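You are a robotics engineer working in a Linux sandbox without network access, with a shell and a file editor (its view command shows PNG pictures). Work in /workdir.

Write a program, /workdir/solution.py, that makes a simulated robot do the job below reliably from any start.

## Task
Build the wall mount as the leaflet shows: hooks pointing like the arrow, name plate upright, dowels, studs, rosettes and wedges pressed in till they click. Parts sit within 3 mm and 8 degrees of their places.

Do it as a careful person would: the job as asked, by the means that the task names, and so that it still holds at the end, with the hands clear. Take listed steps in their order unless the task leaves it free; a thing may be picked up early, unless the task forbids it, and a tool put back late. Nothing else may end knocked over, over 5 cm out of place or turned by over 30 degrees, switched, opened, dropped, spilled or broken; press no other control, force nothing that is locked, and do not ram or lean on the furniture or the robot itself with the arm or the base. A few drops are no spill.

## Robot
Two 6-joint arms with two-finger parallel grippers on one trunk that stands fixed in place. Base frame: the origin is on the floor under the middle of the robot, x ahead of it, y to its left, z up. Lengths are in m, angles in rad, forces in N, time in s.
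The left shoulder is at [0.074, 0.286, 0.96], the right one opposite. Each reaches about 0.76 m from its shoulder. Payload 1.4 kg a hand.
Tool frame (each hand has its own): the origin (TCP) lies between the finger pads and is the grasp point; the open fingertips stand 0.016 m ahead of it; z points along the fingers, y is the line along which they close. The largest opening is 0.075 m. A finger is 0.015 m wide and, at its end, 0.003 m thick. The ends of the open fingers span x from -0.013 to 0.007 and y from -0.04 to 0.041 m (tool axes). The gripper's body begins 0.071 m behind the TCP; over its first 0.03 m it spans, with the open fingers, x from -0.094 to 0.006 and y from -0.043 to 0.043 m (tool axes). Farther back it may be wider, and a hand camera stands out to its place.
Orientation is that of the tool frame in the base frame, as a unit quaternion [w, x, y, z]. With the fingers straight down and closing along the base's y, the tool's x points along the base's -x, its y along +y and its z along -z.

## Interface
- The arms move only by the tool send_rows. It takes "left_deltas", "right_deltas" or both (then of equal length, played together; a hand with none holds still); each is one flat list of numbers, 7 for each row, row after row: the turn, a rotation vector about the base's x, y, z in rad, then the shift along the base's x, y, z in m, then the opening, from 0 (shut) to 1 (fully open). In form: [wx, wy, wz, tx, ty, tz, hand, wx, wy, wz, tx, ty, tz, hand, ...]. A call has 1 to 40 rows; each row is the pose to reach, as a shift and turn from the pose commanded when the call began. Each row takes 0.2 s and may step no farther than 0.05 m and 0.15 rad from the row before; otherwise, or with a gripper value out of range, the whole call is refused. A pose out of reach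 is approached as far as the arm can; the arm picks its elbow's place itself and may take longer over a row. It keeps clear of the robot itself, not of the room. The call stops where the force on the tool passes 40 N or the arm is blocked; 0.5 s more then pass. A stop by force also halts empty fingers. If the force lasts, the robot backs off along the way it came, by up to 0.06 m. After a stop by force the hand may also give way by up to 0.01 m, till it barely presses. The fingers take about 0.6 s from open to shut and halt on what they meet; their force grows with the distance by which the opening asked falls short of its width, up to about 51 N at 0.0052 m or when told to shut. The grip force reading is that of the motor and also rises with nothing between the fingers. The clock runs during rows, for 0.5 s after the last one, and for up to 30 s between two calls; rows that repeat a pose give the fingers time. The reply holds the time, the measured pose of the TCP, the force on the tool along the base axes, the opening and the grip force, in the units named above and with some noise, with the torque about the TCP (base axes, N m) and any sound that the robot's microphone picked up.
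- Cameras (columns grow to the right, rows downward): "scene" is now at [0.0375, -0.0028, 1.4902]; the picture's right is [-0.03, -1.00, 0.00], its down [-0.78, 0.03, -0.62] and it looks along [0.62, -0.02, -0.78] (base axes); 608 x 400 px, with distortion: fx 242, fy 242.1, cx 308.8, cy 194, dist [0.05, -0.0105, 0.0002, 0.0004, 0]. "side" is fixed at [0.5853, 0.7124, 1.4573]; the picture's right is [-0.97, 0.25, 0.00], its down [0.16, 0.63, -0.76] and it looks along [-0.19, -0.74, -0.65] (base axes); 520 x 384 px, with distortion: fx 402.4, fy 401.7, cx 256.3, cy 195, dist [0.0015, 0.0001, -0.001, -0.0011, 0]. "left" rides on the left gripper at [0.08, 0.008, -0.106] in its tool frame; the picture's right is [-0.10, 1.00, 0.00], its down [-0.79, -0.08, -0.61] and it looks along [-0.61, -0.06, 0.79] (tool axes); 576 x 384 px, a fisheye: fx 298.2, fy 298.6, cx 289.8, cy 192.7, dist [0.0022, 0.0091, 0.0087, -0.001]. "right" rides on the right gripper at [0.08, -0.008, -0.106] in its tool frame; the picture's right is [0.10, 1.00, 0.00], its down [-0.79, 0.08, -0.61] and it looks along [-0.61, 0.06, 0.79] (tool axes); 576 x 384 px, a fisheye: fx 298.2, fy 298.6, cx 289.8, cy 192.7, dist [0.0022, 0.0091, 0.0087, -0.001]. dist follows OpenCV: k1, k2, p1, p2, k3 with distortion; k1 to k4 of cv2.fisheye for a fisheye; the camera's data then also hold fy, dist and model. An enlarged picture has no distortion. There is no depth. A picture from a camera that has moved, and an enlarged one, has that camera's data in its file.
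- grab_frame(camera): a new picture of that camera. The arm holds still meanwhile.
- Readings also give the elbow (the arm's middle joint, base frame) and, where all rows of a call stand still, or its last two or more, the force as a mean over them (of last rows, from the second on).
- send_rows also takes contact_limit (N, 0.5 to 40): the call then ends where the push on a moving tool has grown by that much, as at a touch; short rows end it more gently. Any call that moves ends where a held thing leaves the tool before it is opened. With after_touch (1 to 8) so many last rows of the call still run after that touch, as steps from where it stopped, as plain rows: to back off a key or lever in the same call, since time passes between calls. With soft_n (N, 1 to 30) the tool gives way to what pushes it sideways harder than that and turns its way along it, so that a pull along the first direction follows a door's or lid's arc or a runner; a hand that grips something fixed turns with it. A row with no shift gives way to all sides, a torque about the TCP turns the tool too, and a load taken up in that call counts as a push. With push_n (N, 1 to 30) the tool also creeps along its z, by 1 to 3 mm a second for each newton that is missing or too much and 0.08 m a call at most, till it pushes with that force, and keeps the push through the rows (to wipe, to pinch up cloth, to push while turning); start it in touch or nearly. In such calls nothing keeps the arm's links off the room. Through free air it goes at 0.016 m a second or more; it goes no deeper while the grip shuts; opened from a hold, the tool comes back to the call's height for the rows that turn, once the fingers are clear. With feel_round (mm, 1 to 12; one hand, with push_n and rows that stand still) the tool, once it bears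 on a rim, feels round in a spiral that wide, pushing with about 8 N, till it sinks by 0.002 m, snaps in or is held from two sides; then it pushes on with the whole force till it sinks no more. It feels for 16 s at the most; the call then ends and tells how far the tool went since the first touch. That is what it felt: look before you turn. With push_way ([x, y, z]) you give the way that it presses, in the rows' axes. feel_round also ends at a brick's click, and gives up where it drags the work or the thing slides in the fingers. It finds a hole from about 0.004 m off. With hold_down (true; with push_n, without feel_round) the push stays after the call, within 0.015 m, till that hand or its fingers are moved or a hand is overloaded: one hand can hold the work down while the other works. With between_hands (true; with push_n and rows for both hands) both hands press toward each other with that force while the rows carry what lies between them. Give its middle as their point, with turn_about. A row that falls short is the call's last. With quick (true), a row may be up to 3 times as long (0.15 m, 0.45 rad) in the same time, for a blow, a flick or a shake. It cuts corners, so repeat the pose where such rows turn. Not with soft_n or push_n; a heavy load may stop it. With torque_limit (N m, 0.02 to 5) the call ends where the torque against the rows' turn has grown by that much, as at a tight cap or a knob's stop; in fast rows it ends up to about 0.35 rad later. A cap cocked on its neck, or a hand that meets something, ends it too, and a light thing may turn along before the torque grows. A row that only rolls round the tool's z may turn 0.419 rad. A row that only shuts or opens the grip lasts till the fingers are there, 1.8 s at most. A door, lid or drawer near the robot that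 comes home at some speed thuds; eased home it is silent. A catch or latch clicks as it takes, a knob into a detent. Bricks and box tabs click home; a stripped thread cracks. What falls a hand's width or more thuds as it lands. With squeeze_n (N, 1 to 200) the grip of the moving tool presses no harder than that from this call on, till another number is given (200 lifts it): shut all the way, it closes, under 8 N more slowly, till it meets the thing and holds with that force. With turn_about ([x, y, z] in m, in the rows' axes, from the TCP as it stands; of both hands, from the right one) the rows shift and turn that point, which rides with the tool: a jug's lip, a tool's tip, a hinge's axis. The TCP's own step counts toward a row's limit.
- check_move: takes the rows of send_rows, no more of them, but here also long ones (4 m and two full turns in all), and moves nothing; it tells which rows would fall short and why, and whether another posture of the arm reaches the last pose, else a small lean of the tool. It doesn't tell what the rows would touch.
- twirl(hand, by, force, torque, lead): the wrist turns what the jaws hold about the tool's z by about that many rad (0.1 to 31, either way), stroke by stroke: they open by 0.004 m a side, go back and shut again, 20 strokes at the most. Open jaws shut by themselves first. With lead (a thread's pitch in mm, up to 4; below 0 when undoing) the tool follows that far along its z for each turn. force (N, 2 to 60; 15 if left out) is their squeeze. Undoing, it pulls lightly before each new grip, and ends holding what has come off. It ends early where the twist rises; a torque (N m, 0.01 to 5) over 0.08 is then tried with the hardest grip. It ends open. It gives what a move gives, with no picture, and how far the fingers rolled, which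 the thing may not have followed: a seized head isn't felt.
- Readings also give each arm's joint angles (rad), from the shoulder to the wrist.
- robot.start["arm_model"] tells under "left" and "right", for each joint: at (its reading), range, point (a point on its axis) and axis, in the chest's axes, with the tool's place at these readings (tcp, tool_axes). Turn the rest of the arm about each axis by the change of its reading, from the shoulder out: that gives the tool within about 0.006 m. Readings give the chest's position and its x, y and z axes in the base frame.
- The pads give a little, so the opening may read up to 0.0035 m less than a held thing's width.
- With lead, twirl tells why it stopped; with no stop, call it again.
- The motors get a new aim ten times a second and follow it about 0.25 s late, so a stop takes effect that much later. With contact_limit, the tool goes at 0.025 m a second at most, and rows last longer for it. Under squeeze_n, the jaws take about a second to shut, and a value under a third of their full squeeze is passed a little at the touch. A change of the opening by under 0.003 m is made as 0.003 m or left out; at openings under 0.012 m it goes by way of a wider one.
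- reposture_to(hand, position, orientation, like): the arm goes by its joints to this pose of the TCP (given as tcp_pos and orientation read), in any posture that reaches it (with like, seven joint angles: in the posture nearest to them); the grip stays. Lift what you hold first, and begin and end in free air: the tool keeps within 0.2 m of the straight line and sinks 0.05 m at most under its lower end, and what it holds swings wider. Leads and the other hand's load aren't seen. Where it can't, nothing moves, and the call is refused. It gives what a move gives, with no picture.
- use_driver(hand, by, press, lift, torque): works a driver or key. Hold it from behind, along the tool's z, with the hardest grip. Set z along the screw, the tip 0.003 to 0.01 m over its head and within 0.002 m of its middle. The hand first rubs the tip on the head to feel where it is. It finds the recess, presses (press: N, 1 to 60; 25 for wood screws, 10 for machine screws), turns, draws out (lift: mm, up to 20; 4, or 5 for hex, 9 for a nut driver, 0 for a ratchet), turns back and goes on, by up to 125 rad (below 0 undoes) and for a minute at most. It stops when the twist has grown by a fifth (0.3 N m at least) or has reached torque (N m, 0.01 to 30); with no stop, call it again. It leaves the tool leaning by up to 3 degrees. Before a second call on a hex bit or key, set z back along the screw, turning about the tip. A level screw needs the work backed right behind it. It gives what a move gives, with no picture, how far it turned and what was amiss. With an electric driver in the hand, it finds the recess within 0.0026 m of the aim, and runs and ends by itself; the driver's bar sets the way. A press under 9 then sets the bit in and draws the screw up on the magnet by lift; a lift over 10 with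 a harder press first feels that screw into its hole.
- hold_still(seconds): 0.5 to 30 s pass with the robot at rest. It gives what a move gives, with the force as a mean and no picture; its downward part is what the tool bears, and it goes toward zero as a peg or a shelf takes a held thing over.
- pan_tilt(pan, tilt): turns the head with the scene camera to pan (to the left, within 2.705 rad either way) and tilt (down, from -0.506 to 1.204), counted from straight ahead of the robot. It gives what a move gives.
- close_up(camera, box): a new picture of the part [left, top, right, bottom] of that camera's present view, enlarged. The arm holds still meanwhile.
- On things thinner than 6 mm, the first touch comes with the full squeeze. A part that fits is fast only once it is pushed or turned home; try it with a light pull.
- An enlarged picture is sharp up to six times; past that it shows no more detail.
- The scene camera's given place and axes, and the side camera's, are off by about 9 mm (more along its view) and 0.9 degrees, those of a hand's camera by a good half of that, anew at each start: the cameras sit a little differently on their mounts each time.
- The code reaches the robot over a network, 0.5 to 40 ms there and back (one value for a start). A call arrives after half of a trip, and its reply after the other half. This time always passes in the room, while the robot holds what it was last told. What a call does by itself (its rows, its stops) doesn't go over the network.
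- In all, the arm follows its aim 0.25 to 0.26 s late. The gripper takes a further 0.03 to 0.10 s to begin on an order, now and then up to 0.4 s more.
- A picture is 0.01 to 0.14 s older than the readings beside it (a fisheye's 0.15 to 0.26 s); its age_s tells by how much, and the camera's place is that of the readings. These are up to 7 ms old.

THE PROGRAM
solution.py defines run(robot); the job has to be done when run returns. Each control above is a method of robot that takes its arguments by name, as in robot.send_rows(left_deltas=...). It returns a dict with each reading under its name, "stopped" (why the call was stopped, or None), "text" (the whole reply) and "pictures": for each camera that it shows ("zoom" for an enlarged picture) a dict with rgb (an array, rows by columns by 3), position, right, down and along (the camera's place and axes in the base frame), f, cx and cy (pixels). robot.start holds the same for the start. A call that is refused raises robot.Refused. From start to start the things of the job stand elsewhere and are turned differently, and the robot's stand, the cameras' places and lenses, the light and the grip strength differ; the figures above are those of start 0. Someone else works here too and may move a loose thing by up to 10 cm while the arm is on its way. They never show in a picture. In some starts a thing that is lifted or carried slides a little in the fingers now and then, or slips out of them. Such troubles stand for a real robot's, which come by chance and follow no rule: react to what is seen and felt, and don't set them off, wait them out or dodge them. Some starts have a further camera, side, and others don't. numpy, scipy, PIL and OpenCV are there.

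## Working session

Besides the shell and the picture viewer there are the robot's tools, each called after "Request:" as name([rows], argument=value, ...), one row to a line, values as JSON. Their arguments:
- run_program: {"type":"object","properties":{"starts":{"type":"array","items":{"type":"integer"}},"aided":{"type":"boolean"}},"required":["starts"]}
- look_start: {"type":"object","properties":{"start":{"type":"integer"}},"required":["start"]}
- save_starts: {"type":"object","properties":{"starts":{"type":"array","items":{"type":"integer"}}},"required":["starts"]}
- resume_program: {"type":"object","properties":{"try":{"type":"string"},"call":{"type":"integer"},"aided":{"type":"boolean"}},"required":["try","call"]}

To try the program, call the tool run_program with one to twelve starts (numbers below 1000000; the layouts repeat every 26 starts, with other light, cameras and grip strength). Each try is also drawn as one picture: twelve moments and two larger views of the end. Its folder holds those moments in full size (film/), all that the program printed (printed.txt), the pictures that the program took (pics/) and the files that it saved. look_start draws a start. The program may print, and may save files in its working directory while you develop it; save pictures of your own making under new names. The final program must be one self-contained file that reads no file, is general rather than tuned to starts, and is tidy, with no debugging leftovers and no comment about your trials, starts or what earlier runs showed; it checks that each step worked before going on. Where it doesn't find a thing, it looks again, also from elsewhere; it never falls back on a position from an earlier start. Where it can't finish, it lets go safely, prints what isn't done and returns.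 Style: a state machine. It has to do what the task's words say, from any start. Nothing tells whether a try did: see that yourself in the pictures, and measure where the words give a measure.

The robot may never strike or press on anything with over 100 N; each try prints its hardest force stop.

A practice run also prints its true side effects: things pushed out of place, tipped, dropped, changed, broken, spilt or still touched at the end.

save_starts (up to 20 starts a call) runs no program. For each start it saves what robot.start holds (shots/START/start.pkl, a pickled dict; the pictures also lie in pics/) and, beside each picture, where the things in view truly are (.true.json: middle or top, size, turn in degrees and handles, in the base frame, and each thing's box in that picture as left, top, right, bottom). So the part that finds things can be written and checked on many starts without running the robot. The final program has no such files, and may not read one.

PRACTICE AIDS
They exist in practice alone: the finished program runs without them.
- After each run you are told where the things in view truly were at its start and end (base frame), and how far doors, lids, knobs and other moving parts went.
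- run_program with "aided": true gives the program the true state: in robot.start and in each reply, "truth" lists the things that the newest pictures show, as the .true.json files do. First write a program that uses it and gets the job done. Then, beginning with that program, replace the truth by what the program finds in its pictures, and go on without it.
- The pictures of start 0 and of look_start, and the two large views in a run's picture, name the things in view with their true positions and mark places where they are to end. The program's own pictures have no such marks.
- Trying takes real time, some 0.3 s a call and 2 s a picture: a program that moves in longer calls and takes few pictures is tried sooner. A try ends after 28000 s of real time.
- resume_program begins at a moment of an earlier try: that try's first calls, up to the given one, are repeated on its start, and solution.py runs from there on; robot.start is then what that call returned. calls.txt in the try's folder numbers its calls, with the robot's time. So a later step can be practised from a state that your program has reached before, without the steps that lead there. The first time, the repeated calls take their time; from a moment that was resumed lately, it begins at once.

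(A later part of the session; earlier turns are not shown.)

View /workdir/v/a.png

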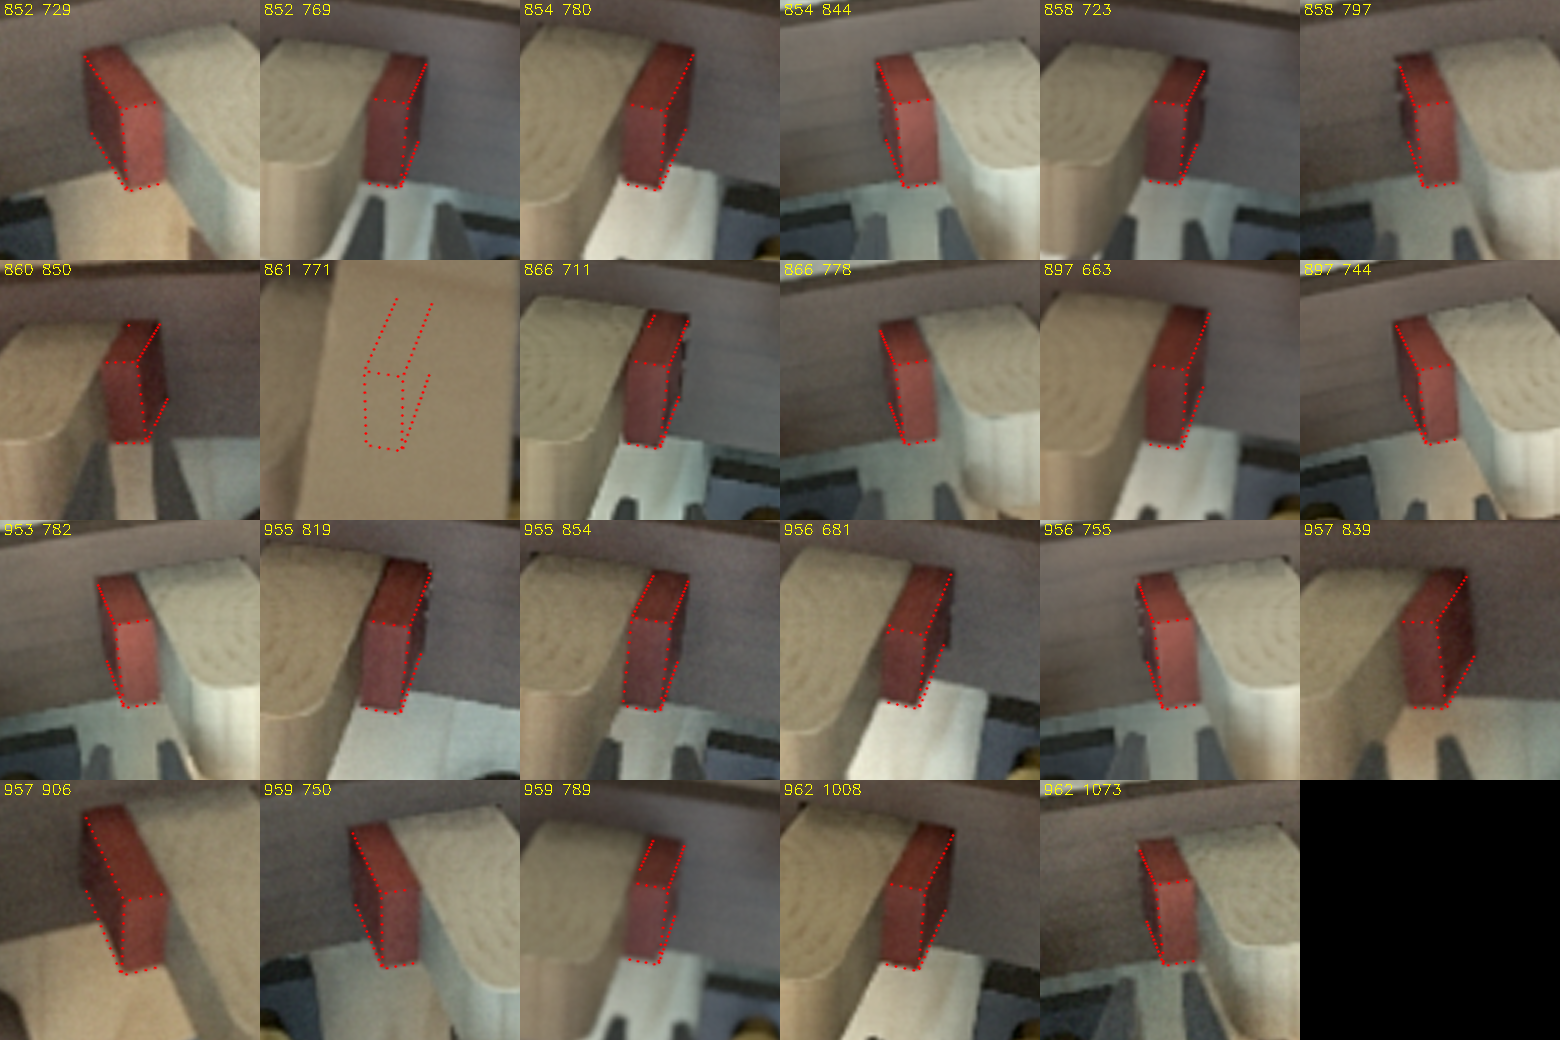

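```bash
cd /workdir; wc -l src/*.py; ls
```

```text
    18 src/00_head.py
    93 src/05_dev.py
    69 src/10_poses.py
   191 src/20_shapes.py
   224 src/30_views.py
    81 src/40_tray.py
   119 src/42_parts.py
    61 src/43_relief.py
    99 src/45_gripper.py
   166 src/46_grips.py
   180 src/50_arms.py
   338 src/55_finding.py
   266 src/58_planning.py
   229 src/60_rig.py
   118 src/62_holding.py
   106 src/65_bench.py
   542 src/70_job.py
  2900 total
build.py
crop.py
ed.py
exp
kin.py
lg
lib.py
limit.txt
mont.py
noinspect.txt
ortho.py
pics
py
runs
shots
solution.py
src
start0
tr
truth.py
v
```

```bash
cd /workdir; cat src/70_job.py
```

```text
# ---------------------------------------------------------------- the job

State = enum.Enum("State", "PREPARE SURVEY CALIBRATE PLAN SEARCH EXAMINE APPROACH GRASP CARRY ALIGN ENTER PUSH RELEASE "
                           "CHECK PRESS DRAG RECOVER FINISH")
# Tool poses of the left hand from which its camera sees the tray: place, yaw and tilt in degrees.
CALIBRATION_POSES = [((-0.1, 0.1, 0.17), 0, 35), ((-0.08, 0.12, 0.15), -80, 10), ((-0.12, 0, 0.16), -30, 20),
                     ((-0.1, 0.25, 0.15), 60, 15), ((-0.05, 0.3, 0.14), 0, 30)]
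SEARCH_POSES = [((-0.02, 0.1, 0.2), 0, 0), ((0, 0.36, 0.2), 0, 0), ((0.1, 0.3, 0.2), 0, 15),
                ((-0.1, 0.2, 0.2), -80, 0), ((-0.1, 0.45, 0.2), 60, 0)]
# How far along the line of sight, where the camera is least sure, a part is aimed off at each try to enter.
ENTRY_OFFSETS = np.array([0, 0, 0, -0.8, 0.8, -1.6, 1.6]) * MM
MOST_SETBACKS = 60


class Job:
    """The state machine. Each state is a method that returns the next state; whatever goes wrong leads to RECOVER."""

    def __init__(self, robot):
        self.rig = Rig(robot)
        self.bench = None
        self.arm = self.part = self.transfer = self.target = self.held = self.in_hand = None
        self.drifts = []
        self.setbacks = 0.0
        self.tries = Counter()

    def run(self):
        state = State.PREPARE
        state = resumed(self, state)  # dev
        while state:
            log("==", state.name, self.part and self.part.kind.name, "%.0f s, cpu %.0f, %d MB" % (time.time() - STARTED, time.process_time(), __import__("resource").getrusage(0).ru_maxrss / 1000))  # dev
            checkpoint(self, state)  # dev
            try:
                state = getattr(self, state.name.lower())()
            except Exception as trouble:
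                self.note(f"{state.name.lower()}: {trouble}")
                if not isinstance(trouble, Trouble): log("CRASH", __import__("traceback").format_exc())  # dev
                state = None if state is State.FINISH else State.RECOVER if self.bench else State.FINISH
            if state and self.setbacks > MOST_SETBACKS + (0 if self.held is None else 5):
                state = State.FINISH

    def note(self, setback):
        print(setback)
        self.setbacks += 1

    # ------------------------------------------------------------ looking

    def look(self, pressing=False):
        held = [] if self.held is None else [(self.part.kind.shape, self.held)]
        return self.rig.look(self.arm, self.bench.things(self.part if held else None), held, pressing)

    def fingers_in(self, view):
        """The gripper's shape and pose in a view of the hand's camera."""
        return gripper_shape(round(self.arm.gap / MM)), view.pose @ inverse(self.arm.mount)

    def hiding(self, view, part):
        """What may hide a part in a view of the hand's camera: the fingers, the tray, and other parts."""
        near = [other for other in self.bench.parts if other is not part
                and np.linalg.norm(other.middle - view.eye) < np.linalg.norm(part.middle - view.eye) + 0.1]
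        return [self.fingers_in(view), (TRAY, np.eye(4)), *shapes_of(near)]

    def shows(self, view, part):
        return share_shown(view, part.kind.shape, part.pose, self.hiding(view, part)) > 0.35

    def refit(self, part, wide, earlier=()):
        """Finds a part that stands by itself anew in a view of the hand's camera. Returns whether it is there."""
        close, others = self.rig.look_closely(self.arm, wide, part), self.hiding(wide, part)
        support, T = fit_at_rest(part, close, others, earlier)
        log("refit", part.kind.name, short(difference(T, part.pose)), support, "at", (T[:3, 3] / MM).round(1))  # dev
        snap("refit", close, [(part.kind.shape, T)], others=others)  # dev
        if support < (0.35 if earlier or part.place or part.kind is HOOK
                      else max(0.48 - 0.04 * self.bench.doubted(part.kind), 0.35)):
            return False
        if part.place and T[2, 3] < part.place.pose[2, 3]:
            sight = wide.eye - part.middle
            T = shifted(T, sight * (part.place.pose - T)[2, 3] / max(sight[2], 0.04))
        part.pose, part.seen_closely, part.doubtful = T, True, False
        return True

    def look_at_held(self, pressing=False):
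        """Finds the part in the fingers anew, unless other parts hide it, and sets its pose. Returns the wide view."""
        if abs(self.held_width() - self.transfer.width) > 3 * MM:
            raise Trouble(f"the fingers are {self.arm.gap / MM:.1f} mm apart, which is not the part's width")
        view, part = self.look(pressing), self.part
        shape, tool, others = part.kind.shape, self.fingers_in(view)[1], self.hiding(view, part)
        part.pose = tool @ self.held
        shown = share_shown(view, shape, part.pose, others) / (share_shown(view, shape, part.pose, others[:2]) + 0.01)
        if shown < 0.48:
            log("held hidden", shown, "at", (part.pose[:3, 3] / MM).round(1))  # dev
            return view
        close, others[0] = self.rig.look_closely(self.arm, view, part), (gripper_shape(round(self.arm.gap / MM) + 0.8), tool)
        still = self.in_hand and keeps_still(close, self.in_hand, shape, part.pose, others[0])
        slides = () if still else (2, 4, 6, 8, 11) + (-2, -4, -6) * pressing
        support, T = fit_in_fingers(close, shape, part.pose, tool, others, slides, 0.3 * (1 - shown))
        self.in_hand = close
        log("held", short(difference(inverse(tool) @ T, self.held)), support, shown, "still" if still else "moved", "at", (T[:3, 3] / MM).round(1), "axis", (T[:2, 2] / DEG).round(1))  # dev
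        snap("held", close, [(part.kind.shape, T)], others=others)  # dev
        if support > 0.35:
            part.pose, self.held = T, inverse(tool) @ T
        elif not pressing:
            raise Trouble(f"the {part.kind.name} does not show in the fingers as it should")
        return view

    def held_width(self):
        return self.arm.gap + 1.5 * MM

    def look_from(self, arm, place, yaw, tilt):
        """Takes the arm to a pose that is given for the left hand. Returns its camera's view, or None."""
        self.take(arm)
        T = tool_pose(np.multiply(place, (1, arm.side, 1)), yaw * DEG * arm.side, tilt * DEG)
        self.rig.travel(arm, arm.within_reach(T), self.bench.relief(), FULL_GAP)
        if not arm.mount_known:
            self.rig.find_fingers(arm)
        return self.look() if arm.mount_known else None

    def take_stock(self, view, around, reach, hints=()):
        """Takes stock of the parts within that distance of a point, by a view of the hand's camera."""
        flat = mosaic([view], *(around[:2, None] + (-reach, reach)), grain=0.5 * MM)
        self.bench.take_stock(flat, [self.fingers_in(view)], hints)

    def look_around(self, view):
        """Looks for the part in the rest of this view, since it is not where it was taken to be."""
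        part, bench = self.part, self.bench
        self.note(f"The {part.kind.name} is not where it was taken to be.")
        bench.parts.remove(part)
        bench.doubts.append(part)
        missing = bench.missing(part.kind)
        self.take_stock(view, part.middle, 0.16, [part.middle])
        return State.PLAN if bench.missing(part.kind) < missing else State.SURVEY

    def check_guides(self, view):
        """Makes sure that the parts through and along which the held one is to go are in their places."""
        for guide in self.bench.guides_of(self.target.place):
            if self.shows(view, guide):
                T, weights = fit_pose([view], guide.kind.shape, guide.pose, likely_moves(1 * MM, 1e-5, 1e-4, 1 * DEG),
                                      self.hiding(view, guide), (4 * MM, 2 * MM, 0.8 * MM))
                log("guide", guide.kind.name, short(difference(T, guide.place.pose)), len(weights), weights.mean())  # dev
                if weights.mean() > 0.25:
                    guide.pose = guide.pose if guide.kind is HOOK else T
                elif not self.tries[guide, self.target.place]:
                    self.tries[guide, self.target.place] += 1
                    raise Trouble(f"the {guide.kind.name} does not show in its place")

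    # ------------------------------------------------------------ moving

    def take(self, arm):
        """Makes this the working arm, with the other one out of its way."""
        self.arm = arm
        for other in self.rig.arms:
            if other is not arm:
                self.rig.park(other, self.bench.relief)

    def goal(self):
        """The pose in which the held part is to be let go."""
        place = self.target.place
        return nudged(self.target.pose, self.bench.play_at(place)) if place else self.target.pose

    def over_mouth(self, height):
        """The held part's pose at that height over the one in which it begins to enter."""
        goal, place = self.goal(), self.target.place
        if place:
            return shifted(goal, place.mouth(height)[:3, 3] - self.target.pose[:3, 3])
        depth = -self.bench.relief(self.part).grown(2).clearance(apply(goal, self.part.kind.shape.skin))
        return shifted(goal, EZ * (max(depth, 0) + height))

    def allowance(self, view):
        """How far to aim beside the mouth: against the drift of tries that were blocked, and toward the wrist, from
        under which the tool swings away when a peg touches the rim."""
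        part = self.part
        swing = 0.004 * ((self.arm.tool @ WRIST)[:3] - part.middle) * is_round(part.kind)
        guess = unit((part.middle - view.eye) * (1, 1, 0)) * ENTRY_OFFSETS[len(self.drifts)]
        return (guess - 0.8 * np.mean(self.drifts or [-swing / 0.8], axis=0)) * (1, 1, 0)

    def choose_release(self, places):
        """Plans anew where to let go of the part as it now lies in the fingers."""
        target = plan_release(self.transfer, self.held, places, self.bench.surroundings(self.part))
        if target is None:
            raise Trouble(f"there is no room to put the {self.part.kind.name} down as it is held")
        self.target = target
        self.setbacks += 0.25
        log("release at", self.target.pose[:3, 3] / MM, lean(self.target.tool), bool(self.target.place))  # dev
        return State.CARRY

    def press_down(self, tool, clicks):
        for force in (17, 24, 30) if clicks else (2,):
            self.rig.bear(self.arm, tool, force)
            if self.rig.clicked:
                break

    def let_go(self, play):
        """Opens the fingers and draws them back from the part."""
        self.held = None
        self.rig.glide(self.arm, self.arm.tool @ pose(-EZ * self.transfer.retreat), wait=2,
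                       opening=min((self.transfer.width + 2 * play) / FULL_GAP, 1.0))

    def set_down(self):
        """Lowers what the hand holds till it meets something, and lets it go."""
        arm = self.arm
        room = self.bench.relief(self.part).clearance(apply(arm.tool, hand_points(arm.gap)))
        self.rig.glide(arm, shifted(arm.aim, -EZ * max(room - 2 * MM, 0)), stride=3 * MM, contact_limit=8)
        self.let_go(4 * MM)

    def hover(self, arm, gap, goal):
        """Brings the fingers, with that gap, to a pose just over a part, steering by the camera."""
        self.take(arm)
        self.rig.travel(arm, arm.raised(goal, goal[2, 3] + 0.025), self.bench.relief(), gap)
        self.rig.clicked = False
        self.look()
        back = arm.run_up(goal, self.bench.relief().grown(2), hand_points(gap))
        for share in (0.8, 0.5, 0.5, 0.5):
            if self.rig.creep(arm, goal, back, contact_limit=15):
                raise Trouble(f"the fingers met something above the {self.part.kind.name}")
            self.look()
            arm.make_up(goal, share)
            log("miss", short(difference(arm.tool, goal)))  # dev
            if np.linalg.norm((arm.tool - goal)[:2, 3]) < 0.9 * MM:
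                break

    def after_push(self):
        """A click tells that the part is home; without one, it takes a look."""
        if not (self.part.place.clicks and self.rig.clicked):
            return State.CHECK
        self.part.pose, self.part.home = self.part.place.pose, True
        log("placed", self.part.kind.name, "clicked")  # dev
        return State.SURVEY

    # ------------------------------------------------------------ states

    def prepare(self):
        """Finds the tray and the leaflet with the head camera."""
        if self.bench is None:
            for arm in self.rig.arms:
                self.rig.follow(arm, [arm.parked])
        for pan, tilt in ((0.0, 1.0), (0.1, 0.9), (-0.1, 1.1)):
            self.rig.call("pan_tilt", pan=pan, tilt=tilt)
            if self.rig.find_tray():
                self.bench = Bench(self.rig.arms[0].base, find_leaflet(self.rig.head), self.bench and self.bench.parts)
                return State.SURVEY
        raise Trouble("the tray is not to be seen")

    def survey(self):
        """Takes stock of the parts with the head camera."""
        self.part = None
        self.take(None)
        view = self.rig.overview()
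        if view is None:
            self.note("The tray is not where it was seen.")
            return State.PREPARE
        self.bench.take_stock(view)
        return State.PLAN if all(arm.calibrated for arm in self.rig.arms) else State.CALIBRATE

    def calibrate(self):
        """Learns how each arm's readings err, from views of the tray."""
        for arm in self.rig.arms:
            for lookout in CALIBRATION_POSES * 2:
                if not arm.calibrated:
                    self.look_from(arm, *lookout)
            if not arm.calibrated:
                raise Trouble(f"the {arm.hand} hand's camera does not find the tray or the fingers")
        return State.PLAN

    def plan(self):
        """Chooses the part to be dealt with next, and what to do with it."""
        bench, places = self.bench, self.bench.open_places()
        self.transfer = None
        self.part = next((part for part in bench.parts if part.doubtful), None)
        if self.part:
            return State.EXAMINE
        bench.settle()
        self.part = next((part for part in bench.parts if part.place and not part.home), None)
        if self.part:
            return State.PRESS
        if places and give_up(self, places[0].kind): return State.PLAN  # dev
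        if not places:
            return State.FINISH
        if not bench.loose(places[0].kind):
            return State.SEARCH
        self.transfer = bench.next_transfer(places, self.rig.arms)
        if self.transfer is None:
            self.part = min(bench.loose(places[0].kind), key=lambda part: part.seen_closely)
            return State.DRAG if self.part.seen_closely else State.EXAMINE
        self.part, self.target = self.transfer.part, self.transfer.target
        self.part.pose = self.transfer.source.pose
        self.setbacks += 0 if self.target.place else 0.25 if self.transfer.cost < 9 else 1
        log("plan", self.transfer.arm.hand, self.transfer.cost, "width", self.transfer.width / MM, *[(lean(s.tool), s.play / MM, (s.pose[:3, 3] / MM).round(1)) for s in (self.transfer.source, self.target)], "grip", (inverse(self.part.pose) @ self.transfer.source.tool)[:3, 3] / MM)  # dev
        return State.APPROACH

    def search(self):
        """Looks for a missing part with a hand's camera, from another pose each time."""
        kind = self.bench.open_places()[0].kind
        sweep, turn = divmod(self.tries["search", kind], len(SEARCH_POSES))
        self.tries["search", kind] += 1
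        if sweep == 4:
            self.note(f"No loose {kind.name} is to be seen.")
            return State.FINISH
        view = self.look_from(self.rig.arms[sweep % 2], *SEARCH_POSES[turn])
        self.take_stock(view, self.arm.tool[:3, 3], 0.25)
        return State.SURVEY if turn == len(SEARCH_POSES) - 1 else State.PLAN

    def examine(self):
        """Takes a hand's camera to where it sees the part well."""
        self.tries["examine", self.part] += 1
        self.setbacks += 0.25
        found = plan_look(self.part, self.rig.arms, self.bench.surroundings())
        if found is None or self.tries["examine", self.part] > 8:
            self.part.seen_closely, self.part.doubtful = True, False
            return State.PLAN
        arm, tool = found
        log("examine", arm.hand, lean(tool), tool[:3, 3] / MM)  # dev
        self.take(arm)
        self.rig.travel(arm, tool, self.bench.relief(), FULL_GAP)
        return State.CHECK

    def approach(self):
        """Comes down to the part in two steps, and finds it anew at each."""
        arm, part, source = self.transfer.arm, self.part, self.transfer.source
        self.take(arm)
        behind = inverse(source.pose) @ source.tool @ pose(-EZ * self.transfer.retreat)
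        T = part.pose @ behind
        self.rig.travel(arm, arm.raised(T, T[2, 3] + 0.05), self.bench.relief(), self.transfer.width + 2 * source.play)
        view = self.look()
        if not self.shows(view, part):
            if not part.seen_closely:
                return State.EXAMINE
        elif not self.refit(part, view):
            return self.look_around(view)
        if self.bench.place_taken_by(part):
            return State.CHECK
        far, turn = apart(part.pose, source.pose)
        if far > 4 * MM or turn > 8 * DEG:
            self.setbacks += 0.25
            return State.PLAN
        T = part.pose
        if self.rig.glide(arm, T @ behind, contact_limit=20) and self.rig.creep(arm, T @ behind, contact_limit=15):
            raise Trouble("the hand met something above the part")
        near = self.look()
        if self.shows(near, part) and not self.refit(part, near, [view]):
            return self.look_around(near)
        if apart(part.pose, T)[0] > 4 * MM:
            raise Trouble(f"the {part.kind.name} has moved")
        return State.GRASP

    def grasp(self):
        """Brings the fingers round the part, shuts them, and keeps a picture of how it lies between them."""
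        arm, part = self.arm, self.part
        grip = inverse(self.transfer.source.pose) @ self.transfer.source.tool
        goal = part.pose @ grip
        for attempt in range(3):
            if self.rig.creep(arm, goal, -goal[:3, 2] * 7 * MM if attempt else None, contact_limit=15):
                raise Trouble(f"the fingers met something beside the {part.kind.name}")
            view = self.look()
            miss = apart(arm.tool, goal)[0]
            log("miss", short(difference(arm.tool, goal)))  # dev
            if miss < 1.4 * MM:
                break
            arm.make_up(goal, 0.7)
        if miss > 3 * MM:
            raise Trouble(f"the fingers stay {miss / MM:.0f} mm short of their place on the {part.kind.name}")
        self.rig.set_gap(arm, 0)
        if abs(self.held_width() - self.transfer.width) > 3 * MM:
            self.let_go(self.transfer.source.play)
            part.doubtful = True
            raise Trouble(f"the fingers did not shut on the {part.kind.name} as planned")
        self.held, self.in_hand = pinched(inverse(arm.tool) @ part.pose, grip), self.rig.look_closely(arm, view, part)
        snap("grasp", self.in_hand, [(part.kind.shape, arm.tool @ self.held)], others=self.hiding(view, part))  # dev
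        self.tries["recover"] = 0
        return State.CARRY

    def carry(self):
        """Takes the part over its target, high enough for the camera to see it past the other parts."""
        arm, relief, skin = self.arm, self.bench.relief(self.part), self.part.kind.shape.skin
        poses = shifted(self.over_mouth(14 * MM), np.outer(np.arange(4) * 15 * MM, EZ))
        tools = poses @ inverse(self.held)
        sights = [relief.openness(tool[None, :3] @ CAMERA, apply(T, skin[::7]))[0] for T, tool in zip(poses, tools)]
        best = (np.minimum(sights, 0.85) - (arm.margin(tools) < 0.05)).argmax()
        DROP[0] = True  # dev
        self.rig.travel(arm, tools[best], relief, load=apply(self.held, skin[::len(skin) // 300 + 1]),
                        leaving=[arm.raised(arm.tool, arm.tool[2, 3] + 0.022)])
        self.drifts = []
        return State.ALIGN

    def align(self):
        """Brings the part down to just over its mouth, steering by the camera."""
        arm, part, place = self.arm, self.part, self.target.place
        height = (1.2 if place and not place.travel else 3) * MM
        relief, aimed = self.bench.relief(part).grown(2), None
        for attempt in range(8):
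            view = self.look_at_held()
            far, turn = apart(self.target.pose @ inverse(self.held), self.target.tool)
            if far > 3.5 * MM or turn > 4 * DEG:
                return self.choose_release(self.bench.open_places() if place else [])
            if place and attempt < 2:
                self.check_guides(view)
            goal = shifted(self.over_mouth(height), self.allowance(view))
            miss = difference(part.pose, goal)
            log("miss", short(miss))  # dev
            if attempt and fits_mouth(part.kind, miss, (0.85 + 0.15 * attempt) * (1 if place else 2)):
                arm.lag, self.rig.clicked = difference(arm.aim, arm.tool), False
                return State.ENTER
            if attempt:
                arm.make_up(aimed, 0.8 if attempt == 1 else 0.5)
            aimed = goal @ inverse(self.held)
            if not attempt:
                back = arm.run_up(aimed, relief, np.vstack([hand_points(arm.gap), apply(self.held, part.kind.shape.skin)]))
            if self.rig.creep(arm, aimed, back, contact_limit=12):
                raise Trouble(f"the hand or the {part.kind.name} met something on the way down")
        raise Trouble(f"the {part.kind.name} stays {np.linalg.norm(miss[:2]) / MM:.1f} mm off its aim")

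    def enter(self):
        """Lowers the part gently as far as it goes without a push, and looks whether it went in."""
        arm, part, place, start = self.arm, self.part, self.target.place, self.part.pose
        rim = place.last_rim if place else self.over_mouth(0)[2, 3]
        low = max(self.goal()[2, 3], place.pose[2, 3] + 4 * MM if place and place.clicks else -1)
        if place and not place.travel and start[2, 3] < rim + 2.5 * MM:
            return State.RELEASE
        if rim - low < 3 * MM:
            return State.PUSH
        self.rig.glide(arm, shifted(arm.aim, EZ * (low - MM - start[2, 3])), stride=1.5 * MM, contact_limit=12)
        self.look_at_held(pressing=True)
        if part.pose[2, 3] < rim - 2.2 * MM:
            return State.RELEASE if place and self.goal()[2, 3] > max(place.pose[2, 3] + MM, part.pose[2, 3] - 3 * MM) else State.PUSH
        log("BLOCKED")  # dev
        self.rig.glide(arm, shifted(arm.tool, EZ * (self.over_mouth(10 * MM) - part.pose)[2, 3]), stride=3 * MM)
        self.drifts.append(np.clip((part.pose - start)[:3, 3], -MM, MM))
        if len(self.drifts) == len(ENTRY_OFFSETS):
            raise Trouble(f"the {part.kind.name} does not go in")
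        return State.ALIGN

    def push(self):
        """Takes the part all the way down, harder each time until it clicks."""
        place, goal = self.target.place, self.goal()
        clicks = place and place.clicks and goal[2, 3] < place.pose[2, 3] + MM
        self.press_down(goal @ inverse(self.held), clicks)
        if not (clicks and self.rig.clicked):
            self.look_at_held(pressing=True)
            if place and not place.clicks and self.part.pose[2, 3] > goal[2, 3] + 3 * MM:
                raise Trouble(f"the {self.part.kind.name} stops short")
        return State.RELEASE

    def release(self):
        """Lets the part go. One that has gone in without a click is still to be pressed."""
        part, place = self.part, self.target.place
        self.let_go(self.target.play)
        if place:
            part.place, part.pose = place, place.holding(part.pose)
            return State.PRESS if place.clicks and not self.rig.clicked else self.after_push()
        fall = self.bench.relief(part).clearance(apply(self.target.pose, part.kind.shape.skin))
        part.pose = nudged(shifted(self.target.pose, -EZ * fall * (fall > 3 * MM)),
                           difference(part.pose, self.target.pose) * (1, 1, 0, 0, 0, 1))
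        return State.CHECK

    def check(self):
        """Looks how the part has come to rest."""
        part = self.part
        view = self.look()
        if not self.shows(view, part):
            self.bench.failures.append(self.arm.tool)
            return State.EXAMINE
        untouched = part.doubtful
        if not self.refit(part, view):
            return self.look_around(view)
        place = part.place or self.bench.place_taken_by(part)
        if place and place.takes(part.pose):
            log("off by", short(difference(place.nearest(part.pose), place.pose)))  # dev
            part.place, part.pose = place, place.holding(part.pose)
            down = part.pose[2, 3] < place.pose[2, 3] + 1.5 * MM
            part.home = down and (not place.clicks or self.tries["press", place] >= 2)
            log("placed", part.kind.name, short(difference(part.pose, place.pose)), "home", part.home)  # dev
        elif place:
            self.note(f"The {part.kind.name} is off its place.")
            part.place, part.home = None, False
        return State.PLAN if untouched or part.place and not part.home else State.SURVEY

    def press(self):
        """Presses a part home with a fingertip."""
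        part, place = self.part, self.part.place
        self.tries["press", place] += 1
        gap, proud = 8 * MM * (part.kind is WEDGE), max(part.pose[2, 3] - place.pose[2, 3], 0)
        top = apply(part.pose, EZ * part.kind.shape.corners[:, 2].max()) - (0.7 * MM * (part.kind is WEDGE), 0, proud)
        found = plan_touch(top, gap, self.rig.arms, self.bench.surroundings(part))
        if found is None or self.tries["press", place] > 6:
            self.note(f"The {part.kind.name} cannot be pressed home.")
            return State.FINISH
        arm, down = found
        log("press", arm.hand, lean(down), down[:3, 3] / MM)  # dev
        self.hover(arm, gap, shifted(down, EZ * (proud + 3 * MM)))
        self.press_down(down, True)
        self.rig.glide(arm, shifted(down, EZ * (proud + 0.03)))
        return self.after_push()

    def drag(self):
        """Draws a part that no hand can take as it lies into the open, with a fingertip."""
        self.note(f"No hand can take the {self.part.kind.name} as it lies.")
        self.tries["drag"] += 1
        found = plan_drag(self.part, self.rig.arms, self.bench.surroundings(self.part))
        if found is None or self.tries["drag"] > 8:
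            return State.FINISH
        arm, down, stroke = found
        log("drag", arm.hand, lean(down), down[:3, 3] / MM, stroke / MM)  # dev
        self.hover(arm, 0.0, shifted(down, EZ * 3 * MM))
        self.rig.bear(arm, down, 4, stroke)
        self.rig.glide(arm, shifted(down, stroke + EZ * 0.03))
        self.part.seen_closely = False
        return State.SURVEY

    def recover(self):
        """Finds a safe way to be rid of what the hand holds, and goes back to looking."""
        arm, part = self.arm, self.part
        if arm and part:
            self.bench.failures.append(arm.tool)
        if self.held is None:
            return State.SURVEY
        self.tries["recover"] += 1
        for guide in self.bench.guides_of(self.target.place) if self.target.place else ():
            guide.doubtful = True
        self.rig.set_gap(arm, 0)
        if arm.gap < 2 * MM:
            print(f"The {part.kind.name} has left the fingers.")
            self.held, part.pose, part.seen_closely = None, self.transfer.source.pose, False
            self.bench.failures.append(self.transfer.source.tool)
            return State.SURVEY
        self.transfer = self.transfer._replace(width=self.held_width())
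        if self.tries["recover"] < 3:
            return self.choose_release([])
        self.set_down()
        part.pose, part.seen_closely = self.transfer.source.pose, False
        return State.SURVEY

    def finish(self):
        """Tells what is left undone, and takes the hands away."""
        parts = self.bench.parts if self.bench else []
        left = Counter(place.kind.name for place in PLACES if not any(p.place is place and p.home for p in parts))
        inspect(self)  # dev
        print("Not done: " + ", ".join(f"{count} x {name}" for name, count in left.items()) if left else "Done.")
        if self.held is not None:
            self.set_down()
        if self.bench:
            self.take(None)
        return None


def run(robot):
    Job(robot).run()
```

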